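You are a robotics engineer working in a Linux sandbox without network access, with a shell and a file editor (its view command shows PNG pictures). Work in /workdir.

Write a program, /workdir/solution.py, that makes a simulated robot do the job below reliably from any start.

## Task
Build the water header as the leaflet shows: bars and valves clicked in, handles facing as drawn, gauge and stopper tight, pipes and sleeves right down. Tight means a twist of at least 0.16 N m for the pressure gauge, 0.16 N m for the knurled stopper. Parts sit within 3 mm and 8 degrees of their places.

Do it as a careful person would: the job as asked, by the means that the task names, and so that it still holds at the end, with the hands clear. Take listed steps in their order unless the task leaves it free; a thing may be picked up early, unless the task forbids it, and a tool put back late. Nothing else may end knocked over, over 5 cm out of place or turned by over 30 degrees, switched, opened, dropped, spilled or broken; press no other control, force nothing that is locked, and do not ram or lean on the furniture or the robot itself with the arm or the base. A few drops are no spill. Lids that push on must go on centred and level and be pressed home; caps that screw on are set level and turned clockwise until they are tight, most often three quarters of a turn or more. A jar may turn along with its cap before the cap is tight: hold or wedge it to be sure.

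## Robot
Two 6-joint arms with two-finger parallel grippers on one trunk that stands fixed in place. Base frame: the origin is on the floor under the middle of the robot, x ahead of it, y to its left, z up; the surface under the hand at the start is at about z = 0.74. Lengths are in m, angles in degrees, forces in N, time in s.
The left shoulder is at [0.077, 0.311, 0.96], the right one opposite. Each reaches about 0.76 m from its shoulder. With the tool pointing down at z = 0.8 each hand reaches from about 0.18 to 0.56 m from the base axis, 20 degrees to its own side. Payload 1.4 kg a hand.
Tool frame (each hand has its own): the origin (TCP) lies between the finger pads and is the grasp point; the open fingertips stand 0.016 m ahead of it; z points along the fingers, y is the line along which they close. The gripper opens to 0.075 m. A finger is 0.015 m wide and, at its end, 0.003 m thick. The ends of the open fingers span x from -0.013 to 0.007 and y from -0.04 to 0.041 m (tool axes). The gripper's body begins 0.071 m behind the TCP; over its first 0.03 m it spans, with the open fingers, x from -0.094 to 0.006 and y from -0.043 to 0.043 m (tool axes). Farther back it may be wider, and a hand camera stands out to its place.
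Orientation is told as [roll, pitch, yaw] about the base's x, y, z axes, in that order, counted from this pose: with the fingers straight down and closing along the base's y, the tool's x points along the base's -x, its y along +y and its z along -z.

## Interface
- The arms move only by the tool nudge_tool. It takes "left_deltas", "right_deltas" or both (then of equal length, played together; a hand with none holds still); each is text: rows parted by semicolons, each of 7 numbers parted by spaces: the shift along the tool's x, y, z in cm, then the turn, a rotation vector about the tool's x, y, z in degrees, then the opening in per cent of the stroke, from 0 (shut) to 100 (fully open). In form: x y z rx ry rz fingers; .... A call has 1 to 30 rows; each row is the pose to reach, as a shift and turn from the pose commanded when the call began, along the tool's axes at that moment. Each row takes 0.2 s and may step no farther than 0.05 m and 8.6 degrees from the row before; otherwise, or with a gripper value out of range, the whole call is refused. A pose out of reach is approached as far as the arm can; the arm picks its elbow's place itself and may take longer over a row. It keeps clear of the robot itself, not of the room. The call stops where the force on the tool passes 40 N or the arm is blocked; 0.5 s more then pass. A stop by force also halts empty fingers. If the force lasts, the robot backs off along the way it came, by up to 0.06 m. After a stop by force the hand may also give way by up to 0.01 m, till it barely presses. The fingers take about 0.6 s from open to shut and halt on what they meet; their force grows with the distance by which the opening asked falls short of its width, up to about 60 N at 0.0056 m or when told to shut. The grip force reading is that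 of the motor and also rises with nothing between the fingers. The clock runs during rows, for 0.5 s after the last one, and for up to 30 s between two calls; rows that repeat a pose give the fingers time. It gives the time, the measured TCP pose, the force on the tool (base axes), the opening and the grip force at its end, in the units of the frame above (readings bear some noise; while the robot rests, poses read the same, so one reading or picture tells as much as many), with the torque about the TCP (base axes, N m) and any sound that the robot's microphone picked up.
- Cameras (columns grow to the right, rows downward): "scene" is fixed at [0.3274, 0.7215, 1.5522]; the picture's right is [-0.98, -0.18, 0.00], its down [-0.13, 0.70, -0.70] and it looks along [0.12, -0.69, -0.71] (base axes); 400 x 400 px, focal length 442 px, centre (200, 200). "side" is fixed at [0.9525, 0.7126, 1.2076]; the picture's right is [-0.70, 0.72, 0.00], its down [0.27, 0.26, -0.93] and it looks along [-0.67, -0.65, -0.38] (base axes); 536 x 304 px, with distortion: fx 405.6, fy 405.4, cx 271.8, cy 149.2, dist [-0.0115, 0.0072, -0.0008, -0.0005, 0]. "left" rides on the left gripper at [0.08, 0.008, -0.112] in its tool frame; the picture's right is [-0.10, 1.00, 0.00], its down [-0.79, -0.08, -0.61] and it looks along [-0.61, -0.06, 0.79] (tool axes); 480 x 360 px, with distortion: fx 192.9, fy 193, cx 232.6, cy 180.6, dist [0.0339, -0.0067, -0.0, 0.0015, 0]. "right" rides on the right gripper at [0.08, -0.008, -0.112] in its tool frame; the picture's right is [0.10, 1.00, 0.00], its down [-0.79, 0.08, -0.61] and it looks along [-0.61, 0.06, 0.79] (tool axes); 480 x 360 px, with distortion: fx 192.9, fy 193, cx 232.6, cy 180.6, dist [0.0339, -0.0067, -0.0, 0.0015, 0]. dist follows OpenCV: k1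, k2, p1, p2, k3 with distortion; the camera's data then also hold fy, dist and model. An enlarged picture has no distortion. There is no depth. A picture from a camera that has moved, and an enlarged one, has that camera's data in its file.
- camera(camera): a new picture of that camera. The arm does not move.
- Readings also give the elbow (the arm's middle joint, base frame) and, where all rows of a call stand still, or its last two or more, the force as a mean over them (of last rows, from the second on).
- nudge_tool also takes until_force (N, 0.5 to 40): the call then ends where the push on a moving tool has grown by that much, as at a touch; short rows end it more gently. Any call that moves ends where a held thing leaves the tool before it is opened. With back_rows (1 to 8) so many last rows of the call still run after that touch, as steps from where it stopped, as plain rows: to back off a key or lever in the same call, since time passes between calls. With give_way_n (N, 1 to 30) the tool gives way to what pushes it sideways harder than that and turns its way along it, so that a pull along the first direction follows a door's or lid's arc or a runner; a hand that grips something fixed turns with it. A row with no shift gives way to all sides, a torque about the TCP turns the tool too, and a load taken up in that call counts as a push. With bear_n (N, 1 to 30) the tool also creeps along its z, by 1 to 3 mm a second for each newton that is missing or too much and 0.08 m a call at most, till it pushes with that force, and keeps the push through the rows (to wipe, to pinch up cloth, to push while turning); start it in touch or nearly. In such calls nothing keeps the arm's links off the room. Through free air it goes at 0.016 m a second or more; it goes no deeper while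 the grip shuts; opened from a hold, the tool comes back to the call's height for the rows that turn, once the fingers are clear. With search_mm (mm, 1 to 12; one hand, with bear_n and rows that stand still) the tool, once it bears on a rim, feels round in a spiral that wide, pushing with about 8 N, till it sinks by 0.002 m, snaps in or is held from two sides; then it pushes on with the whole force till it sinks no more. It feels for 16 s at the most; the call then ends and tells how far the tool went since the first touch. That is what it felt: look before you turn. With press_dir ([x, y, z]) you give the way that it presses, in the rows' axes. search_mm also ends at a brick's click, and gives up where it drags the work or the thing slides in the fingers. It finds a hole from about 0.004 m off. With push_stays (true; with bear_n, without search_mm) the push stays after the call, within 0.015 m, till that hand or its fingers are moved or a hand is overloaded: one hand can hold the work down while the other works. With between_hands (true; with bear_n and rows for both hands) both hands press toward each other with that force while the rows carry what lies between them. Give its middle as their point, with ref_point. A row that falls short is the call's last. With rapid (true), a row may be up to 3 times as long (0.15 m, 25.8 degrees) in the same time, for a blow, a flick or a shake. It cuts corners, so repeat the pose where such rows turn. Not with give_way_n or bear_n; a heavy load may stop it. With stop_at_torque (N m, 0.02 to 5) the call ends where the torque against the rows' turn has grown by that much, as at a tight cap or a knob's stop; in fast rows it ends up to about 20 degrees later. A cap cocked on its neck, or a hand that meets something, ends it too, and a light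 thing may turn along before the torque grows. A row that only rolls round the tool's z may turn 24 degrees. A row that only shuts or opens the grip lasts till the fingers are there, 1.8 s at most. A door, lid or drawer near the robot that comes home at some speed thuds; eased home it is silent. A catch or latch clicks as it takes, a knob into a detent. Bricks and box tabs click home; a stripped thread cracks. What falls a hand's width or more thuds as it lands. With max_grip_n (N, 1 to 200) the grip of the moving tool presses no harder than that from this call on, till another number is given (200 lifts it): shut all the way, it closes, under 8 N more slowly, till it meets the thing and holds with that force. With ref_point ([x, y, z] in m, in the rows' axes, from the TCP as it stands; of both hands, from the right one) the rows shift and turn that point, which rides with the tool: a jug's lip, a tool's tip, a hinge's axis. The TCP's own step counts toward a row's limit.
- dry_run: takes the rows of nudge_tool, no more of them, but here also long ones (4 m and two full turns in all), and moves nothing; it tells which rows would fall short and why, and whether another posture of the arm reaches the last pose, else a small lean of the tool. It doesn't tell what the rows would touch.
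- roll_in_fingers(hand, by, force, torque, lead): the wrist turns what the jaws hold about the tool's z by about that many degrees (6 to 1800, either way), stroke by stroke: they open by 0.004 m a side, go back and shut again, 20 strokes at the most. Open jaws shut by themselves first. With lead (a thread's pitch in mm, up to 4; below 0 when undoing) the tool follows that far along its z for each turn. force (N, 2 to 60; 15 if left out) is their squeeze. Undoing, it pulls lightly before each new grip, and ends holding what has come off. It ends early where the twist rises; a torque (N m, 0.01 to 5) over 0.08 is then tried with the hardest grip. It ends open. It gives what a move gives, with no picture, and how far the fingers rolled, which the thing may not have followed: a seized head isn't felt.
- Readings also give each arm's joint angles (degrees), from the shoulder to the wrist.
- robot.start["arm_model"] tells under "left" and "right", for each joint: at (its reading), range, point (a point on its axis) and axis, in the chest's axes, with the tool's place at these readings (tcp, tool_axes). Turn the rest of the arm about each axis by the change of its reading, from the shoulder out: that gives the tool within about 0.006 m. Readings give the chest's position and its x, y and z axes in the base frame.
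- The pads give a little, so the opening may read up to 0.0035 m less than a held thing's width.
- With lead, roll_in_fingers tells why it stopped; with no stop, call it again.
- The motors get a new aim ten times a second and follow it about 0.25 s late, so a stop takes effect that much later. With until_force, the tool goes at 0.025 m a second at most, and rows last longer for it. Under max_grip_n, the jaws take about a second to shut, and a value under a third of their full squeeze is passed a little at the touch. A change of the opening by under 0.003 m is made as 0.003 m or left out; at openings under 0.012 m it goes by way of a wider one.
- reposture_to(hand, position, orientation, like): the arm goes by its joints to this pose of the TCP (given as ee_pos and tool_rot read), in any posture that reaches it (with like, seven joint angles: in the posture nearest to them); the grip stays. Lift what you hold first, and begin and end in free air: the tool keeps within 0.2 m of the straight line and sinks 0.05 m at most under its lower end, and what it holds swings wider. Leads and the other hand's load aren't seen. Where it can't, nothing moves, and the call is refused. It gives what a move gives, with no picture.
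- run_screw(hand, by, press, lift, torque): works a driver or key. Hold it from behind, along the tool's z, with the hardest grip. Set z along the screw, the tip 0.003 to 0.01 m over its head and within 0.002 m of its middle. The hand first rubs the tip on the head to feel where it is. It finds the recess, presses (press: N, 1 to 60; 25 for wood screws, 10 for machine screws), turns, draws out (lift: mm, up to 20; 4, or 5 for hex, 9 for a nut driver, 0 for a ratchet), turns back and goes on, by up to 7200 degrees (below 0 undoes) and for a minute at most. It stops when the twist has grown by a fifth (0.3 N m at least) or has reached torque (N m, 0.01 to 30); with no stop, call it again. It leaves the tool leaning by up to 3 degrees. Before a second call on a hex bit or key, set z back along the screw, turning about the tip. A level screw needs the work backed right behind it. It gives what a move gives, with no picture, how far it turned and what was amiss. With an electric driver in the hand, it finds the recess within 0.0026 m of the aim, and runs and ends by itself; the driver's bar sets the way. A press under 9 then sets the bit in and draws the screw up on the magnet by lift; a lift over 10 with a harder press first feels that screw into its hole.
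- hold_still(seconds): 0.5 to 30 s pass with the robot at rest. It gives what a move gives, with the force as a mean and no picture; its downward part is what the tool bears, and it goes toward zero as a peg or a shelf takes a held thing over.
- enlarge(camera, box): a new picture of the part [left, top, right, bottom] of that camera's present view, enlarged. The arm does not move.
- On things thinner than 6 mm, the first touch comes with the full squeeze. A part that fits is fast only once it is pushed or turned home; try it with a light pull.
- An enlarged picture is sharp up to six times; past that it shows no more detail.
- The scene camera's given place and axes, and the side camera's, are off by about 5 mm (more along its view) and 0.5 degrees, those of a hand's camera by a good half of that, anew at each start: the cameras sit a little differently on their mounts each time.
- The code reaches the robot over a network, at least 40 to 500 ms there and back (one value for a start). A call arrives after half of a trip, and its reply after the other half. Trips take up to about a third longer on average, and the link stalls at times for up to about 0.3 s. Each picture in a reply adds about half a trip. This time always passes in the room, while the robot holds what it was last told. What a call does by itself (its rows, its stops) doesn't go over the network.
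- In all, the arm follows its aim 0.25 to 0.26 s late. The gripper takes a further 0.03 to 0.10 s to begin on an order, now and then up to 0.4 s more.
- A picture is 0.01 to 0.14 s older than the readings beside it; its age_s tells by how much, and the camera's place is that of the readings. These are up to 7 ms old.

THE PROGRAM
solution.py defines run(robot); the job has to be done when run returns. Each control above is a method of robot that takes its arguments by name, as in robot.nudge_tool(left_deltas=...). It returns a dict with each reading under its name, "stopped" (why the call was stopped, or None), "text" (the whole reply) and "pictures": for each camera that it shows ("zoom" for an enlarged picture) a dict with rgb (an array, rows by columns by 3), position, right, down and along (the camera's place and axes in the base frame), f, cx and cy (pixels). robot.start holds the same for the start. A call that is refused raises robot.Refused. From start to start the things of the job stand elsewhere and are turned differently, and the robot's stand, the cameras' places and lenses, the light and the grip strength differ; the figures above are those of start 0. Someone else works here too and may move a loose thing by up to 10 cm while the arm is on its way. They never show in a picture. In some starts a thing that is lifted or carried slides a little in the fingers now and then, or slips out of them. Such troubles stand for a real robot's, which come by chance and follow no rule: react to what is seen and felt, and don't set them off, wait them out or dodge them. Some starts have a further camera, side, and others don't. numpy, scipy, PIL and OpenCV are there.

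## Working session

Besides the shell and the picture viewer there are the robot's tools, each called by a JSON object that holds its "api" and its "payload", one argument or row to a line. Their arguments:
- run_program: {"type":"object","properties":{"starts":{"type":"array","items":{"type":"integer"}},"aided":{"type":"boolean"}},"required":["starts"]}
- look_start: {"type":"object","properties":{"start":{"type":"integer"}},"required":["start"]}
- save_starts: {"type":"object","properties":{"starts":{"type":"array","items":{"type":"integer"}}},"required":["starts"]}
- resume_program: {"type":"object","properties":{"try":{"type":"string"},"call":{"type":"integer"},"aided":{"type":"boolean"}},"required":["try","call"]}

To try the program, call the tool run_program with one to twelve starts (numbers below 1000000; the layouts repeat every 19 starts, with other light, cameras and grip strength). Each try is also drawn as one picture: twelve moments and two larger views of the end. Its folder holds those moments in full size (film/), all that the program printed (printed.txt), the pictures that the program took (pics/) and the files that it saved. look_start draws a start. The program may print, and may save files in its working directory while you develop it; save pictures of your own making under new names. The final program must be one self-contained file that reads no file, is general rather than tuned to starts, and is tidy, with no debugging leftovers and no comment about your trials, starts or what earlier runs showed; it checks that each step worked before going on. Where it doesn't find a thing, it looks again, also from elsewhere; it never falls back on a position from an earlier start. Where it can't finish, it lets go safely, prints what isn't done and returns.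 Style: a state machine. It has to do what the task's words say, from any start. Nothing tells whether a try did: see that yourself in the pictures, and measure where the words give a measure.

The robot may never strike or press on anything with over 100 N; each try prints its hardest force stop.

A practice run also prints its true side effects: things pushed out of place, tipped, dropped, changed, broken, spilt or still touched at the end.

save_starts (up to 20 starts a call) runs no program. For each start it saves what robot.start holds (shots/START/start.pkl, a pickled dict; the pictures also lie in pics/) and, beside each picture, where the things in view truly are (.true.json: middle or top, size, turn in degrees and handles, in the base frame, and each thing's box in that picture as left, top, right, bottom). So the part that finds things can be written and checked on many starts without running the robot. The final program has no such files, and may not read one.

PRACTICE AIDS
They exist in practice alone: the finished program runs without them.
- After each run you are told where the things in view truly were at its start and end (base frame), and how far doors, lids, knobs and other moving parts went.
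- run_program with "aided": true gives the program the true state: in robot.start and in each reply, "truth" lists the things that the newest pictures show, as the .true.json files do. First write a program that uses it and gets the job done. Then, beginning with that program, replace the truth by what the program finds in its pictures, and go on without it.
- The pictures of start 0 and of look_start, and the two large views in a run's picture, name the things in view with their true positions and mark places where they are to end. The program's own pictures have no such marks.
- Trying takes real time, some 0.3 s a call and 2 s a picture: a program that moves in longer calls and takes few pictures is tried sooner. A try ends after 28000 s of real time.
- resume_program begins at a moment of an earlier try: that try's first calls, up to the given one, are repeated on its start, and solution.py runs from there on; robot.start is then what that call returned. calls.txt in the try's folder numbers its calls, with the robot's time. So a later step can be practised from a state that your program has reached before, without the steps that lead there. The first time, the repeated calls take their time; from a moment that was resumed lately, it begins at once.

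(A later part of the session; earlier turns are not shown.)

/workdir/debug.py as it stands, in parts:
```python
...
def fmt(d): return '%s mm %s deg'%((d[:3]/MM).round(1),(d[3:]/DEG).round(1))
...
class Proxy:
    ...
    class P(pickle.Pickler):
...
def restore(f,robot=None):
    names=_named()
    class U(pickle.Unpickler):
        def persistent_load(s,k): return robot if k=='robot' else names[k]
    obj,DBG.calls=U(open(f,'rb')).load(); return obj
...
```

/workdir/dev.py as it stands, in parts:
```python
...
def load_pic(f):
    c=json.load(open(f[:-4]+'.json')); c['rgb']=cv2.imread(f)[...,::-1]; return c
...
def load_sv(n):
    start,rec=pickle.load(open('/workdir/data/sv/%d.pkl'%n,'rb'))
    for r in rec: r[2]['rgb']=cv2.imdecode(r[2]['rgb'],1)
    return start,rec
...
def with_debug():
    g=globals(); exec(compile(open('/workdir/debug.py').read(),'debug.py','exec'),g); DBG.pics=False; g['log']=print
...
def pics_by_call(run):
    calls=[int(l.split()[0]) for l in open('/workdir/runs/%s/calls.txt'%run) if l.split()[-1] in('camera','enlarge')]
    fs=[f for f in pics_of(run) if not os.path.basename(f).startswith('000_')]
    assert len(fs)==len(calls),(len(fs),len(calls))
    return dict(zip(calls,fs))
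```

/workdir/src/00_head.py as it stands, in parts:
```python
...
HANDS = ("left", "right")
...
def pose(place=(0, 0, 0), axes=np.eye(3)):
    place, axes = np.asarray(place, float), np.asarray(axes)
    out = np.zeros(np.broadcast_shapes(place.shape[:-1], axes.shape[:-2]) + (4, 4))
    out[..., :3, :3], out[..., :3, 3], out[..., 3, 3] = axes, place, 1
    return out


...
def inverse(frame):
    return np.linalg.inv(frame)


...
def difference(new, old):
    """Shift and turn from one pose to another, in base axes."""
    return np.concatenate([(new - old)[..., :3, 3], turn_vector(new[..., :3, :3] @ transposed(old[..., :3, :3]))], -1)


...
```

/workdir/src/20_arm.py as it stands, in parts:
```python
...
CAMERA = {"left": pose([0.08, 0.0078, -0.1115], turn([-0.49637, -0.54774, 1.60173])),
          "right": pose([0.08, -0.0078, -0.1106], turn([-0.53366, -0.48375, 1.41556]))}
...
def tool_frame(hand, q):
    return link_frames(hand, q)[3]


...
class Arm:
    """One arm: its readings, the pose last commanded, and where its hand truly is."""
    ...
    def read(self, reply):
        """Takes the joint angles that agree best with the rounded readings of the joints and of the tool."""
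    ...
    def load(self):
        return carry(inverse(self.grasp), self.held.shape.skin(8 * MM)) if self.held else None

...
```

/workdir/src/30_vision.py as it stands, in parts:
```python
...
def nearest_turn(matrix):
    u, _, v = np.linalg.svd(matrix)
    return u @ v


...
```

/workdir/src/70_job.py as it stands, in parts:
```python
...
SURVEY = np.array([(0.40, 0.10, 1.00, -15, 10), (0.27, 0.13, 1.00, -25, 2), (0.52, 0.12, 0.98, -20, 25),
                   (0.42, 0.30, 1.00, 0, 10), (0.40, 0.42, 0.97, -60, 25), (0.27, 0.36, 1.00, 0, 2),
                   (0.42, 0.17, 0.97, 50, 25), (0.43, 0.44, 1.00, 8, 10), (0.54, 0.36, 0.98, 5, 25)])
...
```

View /workdir/tmp/m.png

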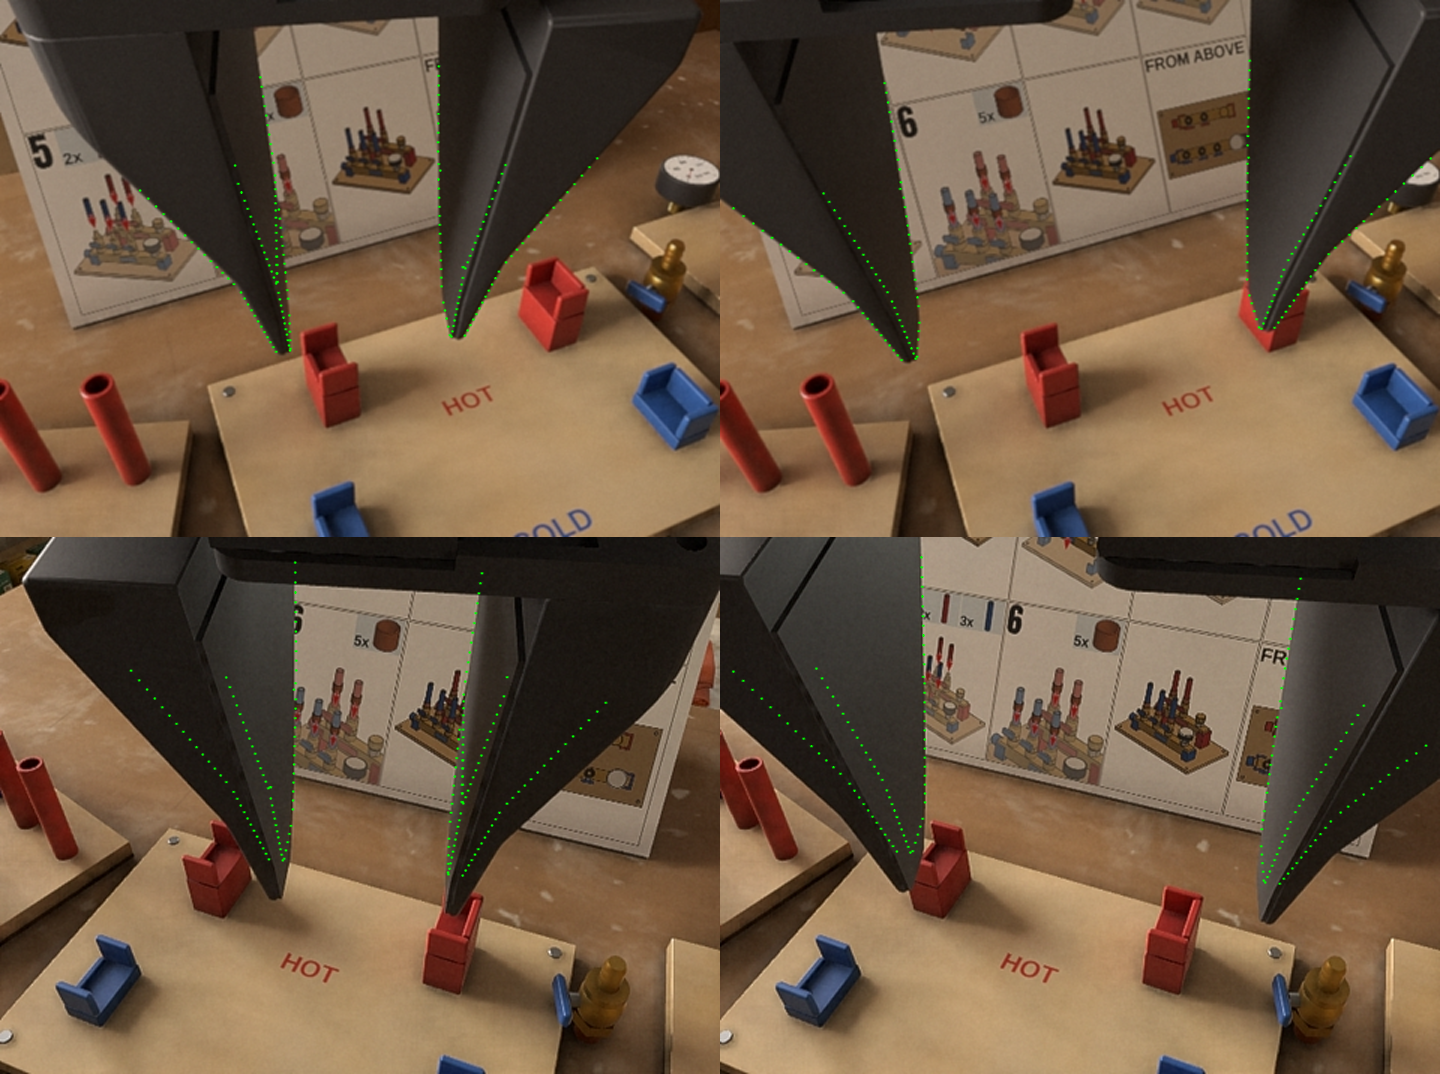

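```bash
cd /workdir; ./S 043 | cut -c1-330
```

```text
== 043_start40
24 26s r44 SURVEY
  parts hot bar(504 300 777 t1)40 cold bar(332 304 762 t93)33 MISSING []
64 86s hot bar(504 300 777 t1) l c1.9 w23 -48/31>-30/30: . . . v (.7 1.1 d9.7) |F@90 SNAP P14 (.9 .4 d18.8) EX T s.66/1655 (.7 .3 d18.8 r.3 -1.1 .1) T
98 139s cold bar(332 304 762 t94) r c6.1 w23 43/46>157/31 BENCH: BLK
123 185s cold bar(311 -149 762 t1) r c0.1 w23 29/11>30/10: . . ^ . v (-.1 .1 d11.9) |F@157 SNAP P14 (.1 .4 d18.3) EX T s.58/2021 (.1 .2 d18.3 r.1 .1 -.0) T
165 226s stopper(590 -398 760 t1) r c2.8 w27 -16/25>44/26: . . . v (-2.6 -1.2 d.3) ^ . v (.9 .4 d6.7) |F@205 0:.08 14:.09 14:.16 14:.13 14:.16 14:.11 14:.10 14:.15 14:.13 14:.16 14:.28 19:.34 25:.49 27:.53 EX T s.69/106 (-.1 .7 d9.8 r.9 -1.9 .0) T
306 457s gauge(640 -288 763 t0) r c0.7 w47 0/25>46/25: . . . v (-.3 -.6 d4.0) |F@336 0:.10 8:.08 8:.09 8:.11 8:.13 8:.31 11:.34 12:.26 16:.45 16:.42 EX T s.81/320 (.5 -.5 d10.8 r.6 -.6 -.0) T
408 639s red valve(509 -401 778 t0) r c1.6 w24 17/40>15/40: . . . v (-.3 -.2 d2.8) P10 (-.6 -.1 d7.5) |F@440 P10 (-.6 .1 d7.7) SNAP P18 (-.1 .0 d12.2) EX T s.56/360 (.2 .1 d12.6 r-.8 -.9 -.0) T
451 688s red valve(511 -451 778 t1) r c1.1 w24 17/35>15/34: . . . . v (-.3 -.1 d3.9) |F@485 P10 (.2 .4 d8.2) SNAP P18 (-.3 .2 d13.3) EX T s.58/324 (-.3 .2 d13.1 r.9 -.3 -.2) T
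496 734s blue valve(507 -300 778 t1) r c1.0 w24 1/29>-0/29: . . . v (.1 -.5 d2.9) P10 (.2 -.4 d9.0) |F@527 P10 (.3 -.6 d9.1) SNAP P18 (.1 -.6 d12.5) EX T s.65/280 (.4 .5 d13.1 r.7 .2 .8) T
538 784s blue valve(544 -177 774 t0) r c1.0 w24 -59/20>15/19: . . . v (.2 .9 d1.6) P10 (.4 1.2 d8.5) |F@572 P10 (.5 1.2 d8.6) P18 (.6 1.2 d10.4) P24 (.9 1.2 d10.9) BLK P30! (.9 1.1 d10.9) SNAP BLK P36! (1.3 1.2 d10.9) EX T s.66/315 (.5 .0 d12.5 r-1.7 .2 -.1) T
594 843s blue valve(509 -350 778 t0) r c0.6 w24 18/20>16/19: t.20
602 858s r1446 *** SETBACK the blue valve doesn't show where it should
602 858s r1446 RECOVER
602 858s r1446 SURVEY
  parts blue valve(504 -347 777 t13)42 MISSING []
641 916s blue valve(504 -347 777 t13) r c0.9 w24 -14/32>-0/19: . . . v (.2 -.5 d2.7) P10 (.5 -.5 d7.7) |F@671 P10 (.5 -.6 d8.0) SNAP P18 (.6 -.3 d12.1) EX T s.63/307 (-.1 .7 d12.1 r.8 .3 1.1) T
682 971s red pipe(560 230 796 t1) l c1.1 w16 -15/46>-31/46: . . v (-.3 .4 d8.4) |F@707 P8 (.1 .0 d19.5) P14 (0 .1 d19.5) P20 (.7 -.3 d19.3) P26 (.0 .4 d19.9) BLK P32! (.3 .3 d19.8) EX T s.86/395 (-.1 0 d20.3 r-.3 .7 -.0) T
728 1020s red pipe(545 182 796 t0) l c1.4 w16 -15/45>1/45: . . v (-.1 0 d5.5) |F@757 P8 (.5 .1 d19.2) P14 (.7 0 d19.3) P20 (.6 -.1 d19.2) BLK P26! (1.4 -.3 d19.5) BLK P32! (1.3 -.4 d19.3) EX T s.79/348 (.7 -.4 d19.5 r-.1 .6 .0) T
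779 1074s blue pipe(591 326 796 t1) l c0.9 w16 -17/25>-30/24: . . . v (-.7 .4 d6.8) |F@813 P8 (-.3 .2 d19.3) P14 (0 .1 d19.3) P20 (.2 .1 d19.3) P26 (.3 .2 d19.3) BLK P32! (.5 .2 d19.4) EX T s.69/391 (.2 .4 d20.1 r-.4 -.4 -.0) T
834 1134s blue pipe(575 278 796 t0) l c1.7 w16 -1/25>-5/23: . . . . v (-.1 .4 d4.7) |F@870 P8 (0 .2 d20.0) P14 (.1 .2 d19.9) P20 (.2 .2 d19.9) P26 (.4 .2 d19.9) BLK P32! (.4 .3 d19.8) EX T s.77/403 (.5 .4 d20.2 r-.2 -.4 -.0) T
891 1195s blue pipe(606 374 795 t1) l c1.1 w16 13/30>3/28: . . ^ . . v (-.5 .5 d4.3) |F@928 P8 (-.1 .3 d19.7) P14 (-.1 .3 d19.6) OOR P20! (-.3 .1 d19.7) OOR P26! (-.1 .1 d19.5) OOR P32! (-.1 .1 d19.4) EX T s.71/380 (-.1 .2 d19.8 r-.7 -1.5 .0) T
951 1260s sleeve(438 -302 764 t1) r c2.7 w19 0/50>31/48: . . ^ . v (.0 -.5 d11.5) |F@987 EX T s.01/246 (-.6 -1.0 d80.3 r-.6 .3 -.0) T
993 1310s sleeve(437 -252 764 t0) r c2.5 w19 15/45>31/43: . . ^ . . . v (0 -.1 d9.3) |F@1037 EX T s.06/251 (-.1 .4 d80.5 r-.2 -.2 .0) T
1043 1360s sleeve(441 -451 765 t0) r c1.7 w19 -15/35>48/34: . . . . v (-.2 -1.1 d29.7) |F@1082 EX T s.04/187 (.6 .3 d80.4 r.5 -.2 -.0) T
1088 1407s sleeve(439 -352 764 t0) r c1.7 w19 0/30>43/28: . . . . v (-1.0 -.9 d20.3) |F@1125 EX T s.06/183 (-.7 -.8 d80.5 r-.3 .0 -.0) T
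1131 1453s sleeve(440 -401 764 t1) r c1.2 w19 -16/25>39/23: . . . . v (-.5 -.7 d16.5) |F@1169 EX T s.07/191 (-.1 -.3 d80.5 r-.8 -.1 -.0) T
1175 1498s r2560 REVIEW
1183 1516s r2581 FINISH
1185 1525s r2590 END done 19 of 19
== 043_start41
24 30s r44 SURVEY
  parts hot bar(500 381 778 t1)32 cold bar(375 255 761 t89)26 blue valve(465 -206 778 t0)23 blue valve(448 -305 778 t0)22 sleeve(496 -49 760 t0)22 gauge(740 -168 761 t0)10 MISSING []
64 99s sleeve(496 -49 760 t0) r c2.0 w19 0/10>15/10 BENCH:
89 163s hot bar(500 381 777 t1) l c1.3 w23 -23/24>-31/25: . . ^ ^ ^ . . . v (-.3 -.4 d-1.0) P14 (.5 .6 d17.6) |F@136 P14 (.4 .3 d17.6) SNAP P22 (.7 .2 d19.0) EX T s.64/1629 (.5 .3 d19.0 r.4 -.3 .1) T
147 230s cold bar(375 254 761 t91) r c5.4 w23 21/51>150/40 BENCH:
173 273s cold bar(266 -71 761 t0) l c0.1 w23 -61/10>-31/10: . . . . . . v (1.2 -.4 d-2.3) P14 (1.1 -.6 d-1.0) ^ ^ . ^ ^ . v (-.9 1.0 d10.6) |F@233 P14 (-.4 -.5 d17.3) SNAP P22 (-.3 .0 d18.5) EX T s.55/1918 (-.4 .0 d18.3 r.4 .3 .0) T
244 349s red valve(430 -404 778 t0) r c1.5 w24 6/45>14/45: t.34
260 378s r628 *** SETBACK the fingers didn't close on the red valve as they should
260 378s r628 RECOVER
260 378s r628 SURVEY
  parts blue valve(448 -305 778 t0)24 gauge(739 -168 761 t0)13 MISSING []
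297 444s red valve(439 -354 778 t0) r c5.0 w24 -9/50>-1/50: . . . v (.3 .0 d-.7) P10 (.4 .2 d-.7) ^ . v (2.6 3.1 d-1.3) ^ . v (-.1 -.1 d-.7) P18 (.4 .4 d-.7) . ^ . . v (-1.1 .9 d2.2) ^ . . v (.4 .3 d-.8) P18 (.4 .2 d-.8) ^ . . v (.1 -.1 d-.7) P18 (1.0 .6 d-.9) . ^ . v (.5 .0 d-.9) P18 (.6 .0 d-.9) ^ ^ . . . v (.5 .5 d-.7) P18 (.
442 603s r1050 *** SETBACK the red valve doesn't go into its seat
442 603s r1050 RECOVER
450 624s r1086 SURVEY
  parts blue valve(465 -207 778 t0)21 red valve(303 158 776 t0)23 gauge(738 -167 762 t0)12 MISSING []
489 701s red valve(437 -399 779 t0) r c2.9 w24 -59/45>29/45: t.36
504 751s r1278 *** SETBACK the fingers didn't close on the red valve as they should
504 751s r1278 RECOVER
504 751s r1278 SURVEY
  parts blue valve(456 -256 778 t0)23 red valve(304 157 775 t0)20 gauge(738 -168 761 t0)16 MISSING []
545 821s red valve(440 -402 778 t0) r c4.9 w24 94/0>0/0 BENCH:
568 884s red valve(251 -78 774 t0) l c0.4 w24 -77/20>-16/20: . . . . v (-.3 -.2 d2.6) P10 (.0 -.1 d8.8) |F@610 P10 (.0 0 d8.7) SNAP P18 (.1 .1 d12.3) EX T s.59/321 (.0 .2 d13.4 r.6 .2 -.6) T
621 950s red valve(305 157 774 t0) r c1.2 w24 75/40>14/39: t.40 t.35 . . . . . v (.6 .4 d3.2) |F@664 P10 (.4 .4 d9.2) SNAP P18 (.6 .2 d12.9) EX T s.58/324 (.8 .2 d13.2 r.5 -2.1 1.5) T
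675 1014s blue valve(447 -306 779 t0) r c1.1 w24 5/35>14/35: . . v (.1 .1 d2.5) P10 (-.1 -.1 d8.1) |F@702 SNAP P10 (-.1 -.3 d12.4) EX T s.54/357 (.2 .6 d13.1 r.2 -1.7 1.6) T
710 1066s blue valve(465 -206 778 t1) r c0.9 w24 2/25>14/24: . . . . . . v (-.1 .6 d2.3) P10 (.1 .7 d7.8) |F@758 P10 (.3 .6 d7.8) SNAP P18 (.5 .8 d12.5) EX T s.61/283 (.3 .5 d13.1 r-.4 -.1 .3) T
769 1133s blue valve(456 -256 778 t0) r c0.5 w24 4/20>15/19: . . . v (0 .6 d4.2) |F@796 P10 (-.1 .7 d8.7) SNAP P18 (.3 .6 d12.9) EX T s.60/318 (.1 .0 d13.0 r-.6 -.5 .1) T
807 1177s red pipe(591 294 795 t0) l c0.7 w16 16/30>-18/29: . . . . v (-.4 -.1 d5.9) |F@842 P8 (.2 .1 d19.5) P14 (.2 .1 d17.9) P20 (.3 .1 d19.4) P26 (.2 .1 d19.3) BLK P32! (.4 .1 d19.4) EX T s.73/351 (.2 .3 d20.1 r-.2 -.8 -.0) T
863 1245s red pipe(583 344 794 t1) l c1.4 w16 16/40>1/42: . . . . v (.5 -.1 d-.9) P8 (-1.0 .2 d18.1) |F@904 P8 (-.1 .1 d18.4) P14 (.0 .2 d19.6) P20 (-.5 .3 d19.3) P26 (.5 .4 d16.0) BLK P32! (.2 .2 d19.3) EX T s.72/420 (.3 .1 d19.7 r.1 .5 .0) T
925 1323s blue pipe(558 492 794 t1) l c0.4 w16 -2/15>-26/16: . . . v (-.6 .5 d6.9) |F@960 P8 (.1 .1 d19.5) P14 (.2 .2 d19.6) P20 (.2 .2 d19.5) P26 (.3 .2 d19.6) P32 (.3 .2 d17.7) EX T s.80/346 (-.1 .2 d19.4 r-.4 .4 .0) T
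980 1394s blue pipe(563 439 795 t1) l c1.2 w16 75/11>-70/10: . . . v (-.4 .2 d4.0) |F@1013 P8 (-.4 .4 d19.9) P14 (-.4 .4 d19.8) P20 (-.3 .3 d19.8) P26 (-.5 .3 d19.8) P32 (-.5 .3 d19.8) EX T s.81/328 (-.6 .1 d19.4 r-.1 -1.3 .0) T
1033 1466s blue pipe(575 393 794 t1) l c0.5 w16 14/15>-64/16: . . . . v (-.6 .3 d8.2) |F@1070 P8 (-.5 .5 d19.5) P14 (-.5 .4 d19.4) P20 (-.4 .4 d19.4) P26 (-.3 .4 d19.4) P32 (-.3 .4 d19.5) EX T s.79/347 (-.1 .1 d19.7 r-.3 .5 -.0) T
1090 1538s sleeve(361 -392 764 t1) r c3.1 w19 -59/50>44/50: . . ^ . . . v (.1 .3 d-.9) ^ . . . v (.2 .5 d-.4) ^ . v (.0 -.3 d7.4) |F@1155 EX T s.07/180 (.7 -.8 d80.4 r-1.0 .0 .0) T
1161 1616s sleeve(370 -343 764 t1) r c2.8 w19 -44/45>35/44: . . . . . v (.1 -.1 d.9) ^ . . . . v (-.1 .0 d2.9) ^ . . v v (-.3 -.2 d6.8) |F@1242 EX T s.12/244 (.6 .1 d80.6 r.1 .3 .0) T
1248 1703s sleeve(303 -239 748 t1) l c2.0 w19 -75/29>-28/30: . . . v (-.9 -.6 d7.9) |F@1282 EX T s.11/239 (0 -.8 d80.8 r-.4 -.7 .0) T
1292 1757s sleeve(379 -293 764 t1) r c1.8 w19 2/30>43/29: . . ^ . . v (0 -.5 d5.7) |F@1327 EX T s.10/206 (.4 -.5 d80.6 r-.8 -.2 -.0) T
1337 1812s sleeve(398 -215 764 t1) r c1.8 w19 17/25>38/25: . . . . . . v (0 -.7 d7.2) |F@1382 EX T s.12/234 (-.1 -.2 d80.5 r.2 -.3 -.0) T
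1388 1870s r3207 REVIEW
1396 1892s r3232 FINISH
1398 1903s r3241 END done 17 of 19
== 043_start43
24 35s r53 SURVEY
  parts cold bar(410 402 765 t86)34 hot bar(532 359 778 t1)30 red valve(536 -434 753 t90)24 sleeve(429 -411 749 t89)33 MISSING []
65 117s hot bar(532 359 778 t1) l c1.4 w23 -42/25>-31/25: . . ^ . . v (.5 .5 d4.2) |F@95 P14 (.3 .3 d17.2) SNAP P22 (.6 .3 d18.7) EX T s.64/1607 (.5 .2 d18.7 r.4 -.5 .0) T
106 198s cold bar(410 401 766 t86) l c8.1 w23 68/26>-132/51 BENCH:
129 244s cold bar(304 -65 761 t0) l c0.4 w23 -14/10>-46/10: {143  stopped in row 8 (left hand): the held thing left the tool; the commanded pose is now the measured one}
143 270s r410 *** SETBACK the cold bar has slipped from the hand
143 270s r410 RECOVER
143 270s r410 SURVEY
  parts cold bar(336 -39 755 t91)39 red valve(536 -434 754 t90)20 sleeve(429 -412 750 t87)18 MISSING []
184 353s cold bar(336 -39 755 t91) l c7.1 w23 -150/31>-1/60: . . . . v (-.3 .3 d3.5) |F@220 P14 (.4 -.4 d17.3) P22 (.5 -.4 d17.5) SNAP P28 (.1 .0 d18.5) EX T s.52/1642 (.0 .1 d18.0 r.3 -.1 .1) T
234 453s red valve(494 -323 778 t0) r c1.5 w24 14/45>14/46: t.34
250 486s r760 *** SETBACK the fingers didn't close on the red valve as they should
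250 486s r760 RECOVER
250 486s r760 SURVEY
  parts red valve(536 -436 753 t89)21 sleeve(427 -413 750 t86)31 MISSING []
289 566s red valve(496 -318 778 t0) r c6.4 w11 -33/45>44/45: . . . v (.7 .7 d-.7) P10 (.7 .7 d-.9) ^ ^ ^ . ^ ^ . . v (.1 -.7 d.2) P18 (1.0 -.6 d8.3) |F@342 P10 (.8 -.3 d8.3) P18 (.8 -.2 d8.4) P24 (.9 -.2 d8.3) BLK P30! (1.3 .0 d8.5) BLK P36! (.8 -.7 d8.9) EX T s.56/393 (.6 -.2 d9.3 r-.1 .2 -2.5) F
364 691s red valve(554 91 848 t0) l c0.3 w24 -19/25>-16/25: . |F@383 P10 (-.2 -.2 d8.5) SNAP P18 (-.2 -.1 d12.8) EX T s.59/306 (-.1 .1 d13.5 r-.5 -.5 .0) T
394 742s r1194 INSPECT red valve(536 -436 752 t90) q 0.21
  parts red pipe(591 288 796 t1)54 red pipe(579 240 796 t1)44 gauge(634 -218 762 t1)42 blue valve(495 -174 779 t1)36 stopper(746 -287 755 t1)32 sleeve(427 -413 750 t88)31 red valve(536 -435 753 t90)42 MISSING []
404 774s red valve(536 -435 753 t90) r c12.2 w11 11/50>120/40 BENCH:
429 824s red valve(345 -82 774 t1) r c1.1 w24 46/40>14/40: t.05
436 840s r1325 *** SETBACK the red valve doesn't show where it should
436 840s r1325 RECOVER
436 840s r1325 SURVEY
  parts red valve(340 -67 760 t57)37 sleeve(428 -412 750 t87)24 MISSING []
473 915s r1443 INSPECT red valve(340 -67 760 t57) q 0.37
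  parts gauge(635 -217 762 t1)47 sleeve(428 -412 750 t87)24 red valve(340 -68 760 t58)43 MISSING []
482 957s red valve(340 -68 760 t58) l c5.5 w24 -27/49>135/10 BENCH:
506 1012s red valve(345 164 774 t0) l c0.9 w24 -31/30>-1/30: . . . . v (.3 -.4 d-.0) P10 (-.3 -.7 d8.3) |F@542 P10 (-.3 -.6 d8.3) P18 (-.2 -.6 d8.3) SNAP P24 (-.2 -.6 d12.2) EX T s.59/309 (-.2 .1 d13.0 r-.1 .4 -.1) T
556 1080s blue valve(495 -174 778 t0) l c1.6 w24 -15/50>-16/51: . . . . v (-.9 -.1 d3.7) |F@592 SNAP P10 (0 .1 d12.6) EX T s.46/339 (.3 .4 d12.9 r-.1 -1.4 .1) T
600 1148s blue valve(495 -224 778 t1) r c1.0 w24 17/25>14/25: . . . v (.7 .9 d3.6) |F@632 P10 (1.1 .6 d8.2) P18 (1.0 .6 d11.6) SNAP P24 (1.1 .5 d12.8) EX T s.63/269 (.7 .2 d13.2 r-.7 -1.5 .6) T
646 1214s blue valve(493 -274 778 t1) r c0.6 w24 17/20>14/20: . . . v (.8 .6 d3.1) |F@677 P10 (.9 .7 d7.9) SNAP P18 (1.1 .9 d12.3) EX T s.62/300 (.5 -.1 d12.2 r-.7 -.8 -.7) T
688 1274s red pipe(580 240 796 t1) l c0.8 w16 -1/35>-33/35: . . . . v (-.3 .0 d5.2) |F@722 P8 (-.1 .1 d19.5) P14 (.1 .1 d19.5) P20 (.3 .1 d19.5) P26 (.5 .0 d19.6) BLK P32! (.6 0 d19.6) EX T s.83/415 (.2 .1 d19.6 r.7 .8 .0) T
743 1354s red pipe(592 289 796 t0) l c1.3 w16 -0/40>-1/39: . . . . v (-.3 .3 d3.1) |F@780 P8 (.0 .1 d19.4) P14 (.1 -.1 d19.3) P20 (.1 -.2 d19.3) P26 (-.1 .1 d18.2) BLK P32! (.3 .3 d19.4) EX T s.77/407 (.1 .1 d19.7 r-.3 .0 -.0) T
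801 1440s blue pipe(606 337 796 t1) l c0.7 w16 -0/35>-29/36: . . . v (-.6 .2 d5.5) |F@832 P8 (-.4 .1 d19.5) P14 (-.2 .2 d19.4) P20 (.1 .2 d19.6) P26 (.3 .2 d19.5) P32 (.5 .1 d19.5) EX T s.81/403 (.4 .3 d19.9 r.3 1.2 -.0) T
852 1517s blue pipe(618 385 796 t0) l c1.5 w16 -0/25>-17/26: . . . v (-.8 .3 d7.3) |F@883 P8 (-.2 .2 d19.6) P14 (-.2 .1 d19.7) P20 (-.1 .0 d19.7) P26 (-.1 .3 d19.5) BLK P32! (.0 .4 d19.7) EX T s.81/428 (.2 .4 d19.8 r.1 -.5 -.0) T
904 1593s blue pipe(632 435 796 t1) l c1.4 w16 15/29>14/30: . . . v (-.3 .3 d6.8) |F@935 P8 (-.2 .1 d19.6) P14 (.2 0 d19.4) P20 (-.1 .1 d19.5) P26 (.1 .2 d19.6) BLK P32! (.3 .2 d19.7) EX T s.73/345 (.3 .2 d19.7 r-1.0 -.1 .0) T
956 1673s sleeve(423 -323 763 t0) r c3.5 w19 30/55>45/55: . . ^ . . . v (.0 -.6 d12.9) |F@998 EX T s.06/236 (.5 -.2 d80.5 r-.5 -.2 -.0) T
1004 1741s sleeve(426 -172 763 t1) l c2.3 w19 -60/39>-31/39: . . . . v (-.4 .2 d10.8) |F@1043 EX T s.06/261 (.5 -.3 d80.8 r.0 0 .0) T
1049 1808s sleeve(425 -222 763 t1) r c2.4 w19 15/40>47/40: . . . . v (.0 -.1 d4.4) |F@1088 EX T s.09/194 (-.4 -.1 d80.8 r.0 .5 -.0) T
1094 1870s sleeve(424 -272 764 t0) r c2.0 w19 1/30>43/30: . . ^ . . . . v (-.5 -.7 d8.3) |F@1143 EX T s.10/230 (-.5 .5 d80.8 r.7 .5 -.0) T
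1149 1943s r3141 INSPECT sleeve(428 -412 749 t84) q 0.24
  parts stopper(748 -287 755 t2)39 sleeve(427 -411 749 t89)42 MISSING []
1159 1968s sleeve(427 -411 749 t89) r c8.8 w19 -85/29>102/60:
1174 1997s r3200 *** SETBACK the fingers didn't close on the sleeve as they should
1174 1997s r3200 END done 16 of 19
== 043_start93
24 26s r42 SURVEY
  parts cold bar(388 289 770 t92)51 red valve(521 -434 754 t93)27 sleeve(392 -331 764 t0)24 MISSING []
60 80s hot bar(459 430 777 t0) l c1.7 w23 -7/30>-15/30: . . ^ ^ ^ . ^ . . v (.1 -.1 d.2) SNAP P14 (.6 .4 d18.7) |F@106 P14 (.7 .5 d18.7) EX T s.62/1542 (.6 .3 d18.7 r.4 -.2 .1) T
114 148s cold bar(388 288 770 t90) l c8.0 w23 166/10>-30/60 BENCH:
140 186s cold bar(339 -9 761 t2) l c1.7 w23 59/10>-105/10: . . ^ . . v (1.2 .1 d3.6) |F@181 P14 (.8 -.2 d17.1) P22 (.7 -.2 d17.1) SNAP P28 (.4 .2 d18.3) EX T s.72/2079 (.4 .2 d18.3 r.1 -.9 .1) T
195 249s stopper(542 -283 760 t0) r c3.9 w27 -0/45>46/45: . . . v (.1 .1 d2.8) ^ ^ . . v (1.0 .3 d7.0) |F@233 0:.10 14:.10 14:.14 14:.11 14:.12 14:.16 14:.17 14:.13 14:.11 14:.12 14:.14 14:.12 14:.10 14:.13 14:.13 14:.28 19:.28 25:.53 27:.56 EX T s.48/93 (.0 -.8 d10.9 r.3 -1.2 -.0) T
350 489s gauge(544 -184 767 t0) r c0.6 w47 16/20>44/20: . . ^ . v (1.3 .6 d4.3) |F@383 0:.06 8:.11 8:.11 8:.08 8:.08 8:.06 8:.12 8:.11 8:.10 8:.35 9:.16 8:.15 8:.14 8:.17 8:.20 11:.19 15:.30 20:.43 21:.43 EX T s.53/344 (1.3 .3 d10.5 r.4 -2.6 -.0) T
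499 761s red valve(462 -283 778 t1) r c3.5 w24 31/59>30/61: {511  stopped in row 5 (right hand): the held thing left the tool; the commanded pose is now the measured one}
511 782s r1226 *** SETBACK the red valve has slipped from the hand
511 782s r1226 RECOVER
511 782s r1226 SURVEY
  parts red valve(516 -432 757 t88)33 MISSING []
552 846s red valve(463 -283 778 t0) r c6.5 w24 32/60>30/61: . . v (1.3 .4 d-.3) ^ ^ ^ . v (.8 0 d2.3) P18 (.7 -.1 d7.9) |F@589 P10 (.9 -.3 d7.8) P18 (1.0 -.3 d8.0) BLK P24! (.7 -.2 d8.1) BLK P30! (.6 -.1 d8.2) POP BLK P36! (.7 -.1 d9.2) SNAP EX T s.49/417 (1.4 -.2 d9.3 r1.8 -2.6 4.2) F
612 927s red valve(595 144 847 t4) l c0.3 w24 -6/28>-15/26: . |F@627 P10 (.6 .6 d10.1) SNAP P18 (.5 .4 d13.3) EX T s.57/343 (.4 .3 d13.5 r.0 -1.1 1.2) T
638 963s r1528 INSPECT red valve(516 -432 757 t89) q 0.33
  parts red pipe(547 341 796 t1)65 blue valve(464 -231 778 t1)37 red valve(519 -432 757 t91)40 MISSING []
650 992s red valve(519 -432 757 t91) r c18.9 w14 -37/15>-0/30 BENCH:
672 1029s red valve(301 127 757 t91) l c5.2 w24 95/31>-15/60: . . . v (1.5 .0 d.0) ^ . v (1.2 .4 d3.3) |F@711 P10 (1.5 .1 d8.6) SNAP P18 (1.5 -.1 d12.3) EX T s.57/371 (-.1 .2 d12.4 r-.2 .2 -.1) T
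722 1088s blue valve(466 -131 778 t0) l c0.8 w24 -18/35>-15/35: . . . v (-.3 .2 d2.6) P10 (-.3 .1 d8.1) |F@756 P10 (-.3 .1 d8.2) SNAP P18 (-.1 .1 d12.9) EX T s.54/329 (-.3 .1 d13.5 r0 -.2 -.1) T
767 1142s blue valve(463 -232 778 t1) r c1.4 w24 12/45>16/45: . . . v (.1 .8 d2.6) P10 (.0 .5 d9.1) |F@802 P10 (.0 .5 d9.0) SNAP P18 (.2 .4 d12.7) EX T s.68/259 (-.3 .4 d13.6 r.4 .5 .3) T
813 1194s blue valve(464 -182 778 t0) r c1.0 w24 13/35>15/35: . . . v (.5 .4 d4.0) |F@844 P10 (.7 .6 d8.0) SNAP P18 (.9 .7 d12.5) EX T s.63/285 (.7 .1 d12.9 r0 -1.4 -.3) T
855 1239s red pipe(540 391 796 t1) l c1.0 w16 16/35>-14/35: . . . . . v (-.9 .2 d12.2) |F@894 P8 (.2 .1 d19.3) P14 (.1 -.1 d19.2) P20 (.3 -.2 d19.2) P26 (.2 .1 d17.5) BLK P32! (.3 0 d19.4) EX T s.82/390 (.2 .1 d19.7 r.4 .1 .0) T
915 1299s red pipe(547 341 796 t0) l c1.3 w16 0/45>2/46: . . . . v (-.3 .3 d7.4) |F@951 P8 (.2 .1 d19.6) P14 (.1 .1 d19.6) P20 (.8 .1 d19.8) P26 (1.0 .2 d19.8) BLK P32! (.6 .1 d19.9) EX T s.85/381 (.2 .1 d20.1 r-.5 .4 .0) T
972 1360s blue pipe(518 539 796 t1) l c0.4 w16 74/16>-18/15: . . . v (-.6 .2 d6.6) |F@1002 P8 (-.2 .2 d19.4) P14 (-.2 .2 d19.4) P20 (-.1 .2 d19.4) P26 (-.2 .3 d19.3) P32 (.1 .1 d17.8) EX T s.70/335 (.1 .2 d19.6 r.4 -.5 -.0) T
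1022 1418s blue pipe(526 490 796 t1) l c1.0 w16 75/16>-58/15: . . . v (-.6 0 d7.3) |F@1051 P8 (-.2 .1 d19.6) P14 (-.3 .1 d19.6) P20 (-.3 .1 d19.6) P26 (-.2 .2 d19.6) P32 (-.4 .3 d18.9) EX T s.88/342 (-.4 .1 d19.6 r0 .1 -.0) T
1071 1480s blue pipe(533 440 796 t0) l c0.9 w16 16/15>-57/16: . . . v (-.9 .4 d10.3) |F@1101 P8 (-.4 .2 d19.6) P14 (.0 -.1 d18.9) P20 (-.5 .2 d19.4) P26 (-.4 .3 d19.5) BLK P32! (-.4 .4 d19.5) EX T s.86/359 (-.4 .3 d19.6 r.1 -.3 -.0) T
1122 1536s sleeve(395 -131 764 t0) l c2.1 w19 -45/35>-13/35: . . . . v (-.5 -.1 d8.0) |F@1158 EX T s.10/226 (.2 -.6 d80.7 r-.1 .2 .0) T
1164 1583s sleeve(394 -181 764 t0) l c2.4 w19 -60/40>-14/38: . . . v (-.2 0 d5.1) |F@1196 EX T s.09/253 (.7 -.2 d80.4 r.2 .5 .0) T
1202 1625s sleeve(394 -231 764 t1) l c2.1 w19 -59/35>-16/35: . . . v (-.6 0 d9.4) |F@1234 EX T s.10/210 (.2 .0 d80.5 r-.1 -.5 -.0) T
1240 1669s sleeve(393 -281 764 t0) l c2.7 w19 -60/45>-14/46: . . . v (-.1 -.1 d9.6) |F@1272 EX T s.11/207 (.4 -.6 d80.7 r-1.1 .7 -.0) T
1278 1712s sleeve(392 -330 764 t0) r c2.6 w19 0/40>44/41: . . ^ . . v (-.1 -.4 d4.2) |F@1315 EX T s.09/215 (-.6 -.4 d80.6 r.1 -.3 -.0) T
1321 1756s r2876 REVIEW
1329 1778s r2902 FINISH
1331 1790s r2911 END done 19 of 19
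```

```bash
cd /workdir; cat > exp/t_mount2.py <<'EOF'
exec(open('/workdir/dev.py').read()); with_debug()
# given mount per start
for n in range(19):
    start,rec=load_sv(n); out=[]
    for h in HANDS:
        a=Arm(h,start); p=start['pictures'][h]
        F=pose(p['position'],nearest_turn(np.c_[p['right'],p['down'],p['along']]))
        out.append(fmt(difference(inverse(CAMERA[h])@inverse(a.reading)@F,pose()))+' f%.1f'%p['f'])
    print(n,*out)
for run in ('043_start40','043_start41','043_start43','043_start93'):
    j=restore(sorted(glob.glob('/workdir/runs/%s/ck/*SURVEY.pkl'%run))[0])
    for a in j.arms:
        p=load_pic('/workdir/runs/%s/pics/000_%s.png'%(run,a.hand)) if os.path.exists('/workdir/runs/%s/pics/000_%s.png'%(run,a.hand)) else None
        print(run,a.hand,fmt(difference(inverse(CAMERA[a.hand])@a.camera,pose())), p and p['f'])
EOF
python exp/t_mount2.py; ls runs/043_start40 runs/043_start40/pics | head -40
```

```text
runs/043_start40:
calls.txt
ck
film
film.png
fit
log.txt
pics
printed.txt
solution.py
trace.pkl

runs/043_start40/pics:
000_left.json
000_left.png
000_right.json
000_right.png
000_scene.json
000_scene.png
000_side.json
000_side.png
003_left.json
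003_left.png
006_left.json
006_left.png
008_left.json
008_left.png
010_zoom.json
010_zoom.png
012_zoom.json
012_zoom.png
017_right.json
017_right.png
020_right.json
020_right.png
022_right.json
022_right.png
024_zoom.json
024_zoom.png
026_zoom.jsonTraceback (most recent call last):
  File "/workdir/exp/t_mount2.py", line 6, in <module>
    a=Arm(h,start); p=start['pictures'][h]
                      ~~~~~^^^^^^^^^^^^
KeyError: 'pictures'
```

```bash
cd /workdir; cat > exp/t_mount2.py <<'EOF'
exec(open('/workdir/dev.py').read()); with_debug()
def given(start,h):
    a=Arm(h,start); p=start['pictures'][h]
    F=pose(p['position'],nearest_turn(np.c_[p['right'],p['down'],p['along']]))
    return inverse(a.reading)@F
for n in range(0,19,2):
    start=pickle.load(open('shots/%d/start.pkl'%n,'rb'))
    print(n,*[fmt(difference(inverse(CAMERA[h])@given(start,h),pose()))+' f%.1f'%start['pictures'][h]['f'] for h in HANDS])
for run in ('043_start40','043_start41','043_start43','043_start93'):
    j=restore(sorted(glob.glob('/workdir/runs/%s/ck/*SURVEY.pkl'%run))[0]); P=pics_by_call(run)
    tr=[]
    f=open('/workdir/runs/%s/trace.pkl'%run,'rb')
    for _ in range(30): tr.append(pickle.load(f))
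    for a in j.arms:
        n=[n for n in P if a.hand in P[n]][0]; p=load_pic(P[n]); q=[t for t in tr if t['n']<n and t['hand']==a.hand][-1]['q1']
        F=pose(p['position'],nearest_turn(np.c_[p['right'],p['down'],p['along']]))
        print(run,a.hand,'cal',fmt(difference(inverse(CAMERA[a.hand])@a.camera,pose())),'given',fmt(difference(inverse(CAMERA[a.hand])@inverse(tool_frame(a.hand,q))@F,pose())),p['f'])
EOF
python exp/t_mount2.py
```

```text
0 [0.2 0.2 0.3] mm [ 0.1 -0.1  0.1] deg f192.9 [ 0.5 -0.1 -0.1] mm [ 0.  -0.1  0. ] deg f192.9
2 [-0.5  0.3  0.1] mm [-0.1  0.   0.1] deg f192.9 [-0.3  0.4  0.5] mm [-0.1 -0.   0. ] deg f192.9
4 [0.3 0.4 0.5] mm [ 0.1  0.  -0. ] deg f192.9 [ 0.4 -0.3 -0.2] mm [0. 0. 0.] deg f192.9
6 [ 0.5 -0.1 -0. ] mm [ 0.1 -0.   0. ] deg f192.9 [-0.2 -0.5 -0.5] mm [ 0.1 -0.   0.1] deg f192.9
8 [ 0.1 -0.3 -0.3] mm [0. 0. 0.] deg f192.9 [-0.2 -0.5 -0.4] mm [0. 0. 0.] deg f192.9
10 [-0.6  0.1  0.1] mm [-0.1  0.1 -0. ] deg f192.9 [-0.4 -0.   0.6] mm [-0.1  0.1 -0. ] deg f192.9
12 [-0.3 -0.4 -0.2] mm [ 0.1  0.1 -0. ] deg f192.9 [-0.7 -0.1  0.1] mm [0.1 0.1 0. ] deg f192.9
14 [-0.6  0.3  0.2] mm [ 0.  -0.1  0. ] deg f192.9 [0.  0.5 0.3] mm [-0.  -0.1  0. ] deg f192.9
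16 [-0.1 -0.8 -0.1] mm [-0.  0. -0.] deg f192.9 [-0.3 -0.6 -0.5] mm [-0.1 -0.1  0. ] deg f192.9
18 [0.3 0.6 0.4] mm [ 0.1 -0.1  0.1] deg f192.9 [0.8 0.1 0.9] mm [ 0.1 -0.1  0.1] deg f192.9
043_start40 left cal [ 0.5 -0.6  3.1] mm [-0.  -0.   0.1] deg given [-0.6 -0.9 -0.3] mm [-0.2  0.1 -0.1] deg 192.9
043_start40 right cal [-0.1 -2.9  6.1] mm [ 0.1  0.  -0. ] deg given [-0.6 -0.9  0. ] mm [-0.2 -0.  -0. ] deg 192.9
043_start41 left cal [1.8 2.9 6.9] mm [-0.2 -0.  -0. ] deg given [ 0.7 -1.9 -0.1] mm [0.1 0.1 0. ] deg 192.9
043_start41 right cal [ 1.7 -0.2  5.2] mm [-0.3 -0.1 -0.1] deg given [ 0.2 -0.5 -0.5] mm [0.  0.1 0. ] deg 192.9
043_start43 left cal [-0.3  0.1  8.6] mm [-0.1  0.  -0. ] deg given [-0.4  0.6  0.5] mm [-0.1  0.2 -0.1] deg 192.9
043_start43 right cal [ 2.7  0.6 -0.5] mm [-0.1  0.1 -0.1] deg given [1.1 0.  0.1] mm [-0.1 -0.   0.1] deg 192.9
043_start93 left cal [-0.4 -3.6 -1.7] mm [-0.1  0.1  0.1] deg given [ 0.3 -0.5 -0.5] mm [-0.1 -0.1  0.1] deg 192.9
043_start93 right cal [-0.9 -3.5  1.8] mm [-0.1 -0.  -0.1] deg given [-0.5 -0.2 -0.4] mm [ 0.  -0.1  0. ] deg 192.9
```

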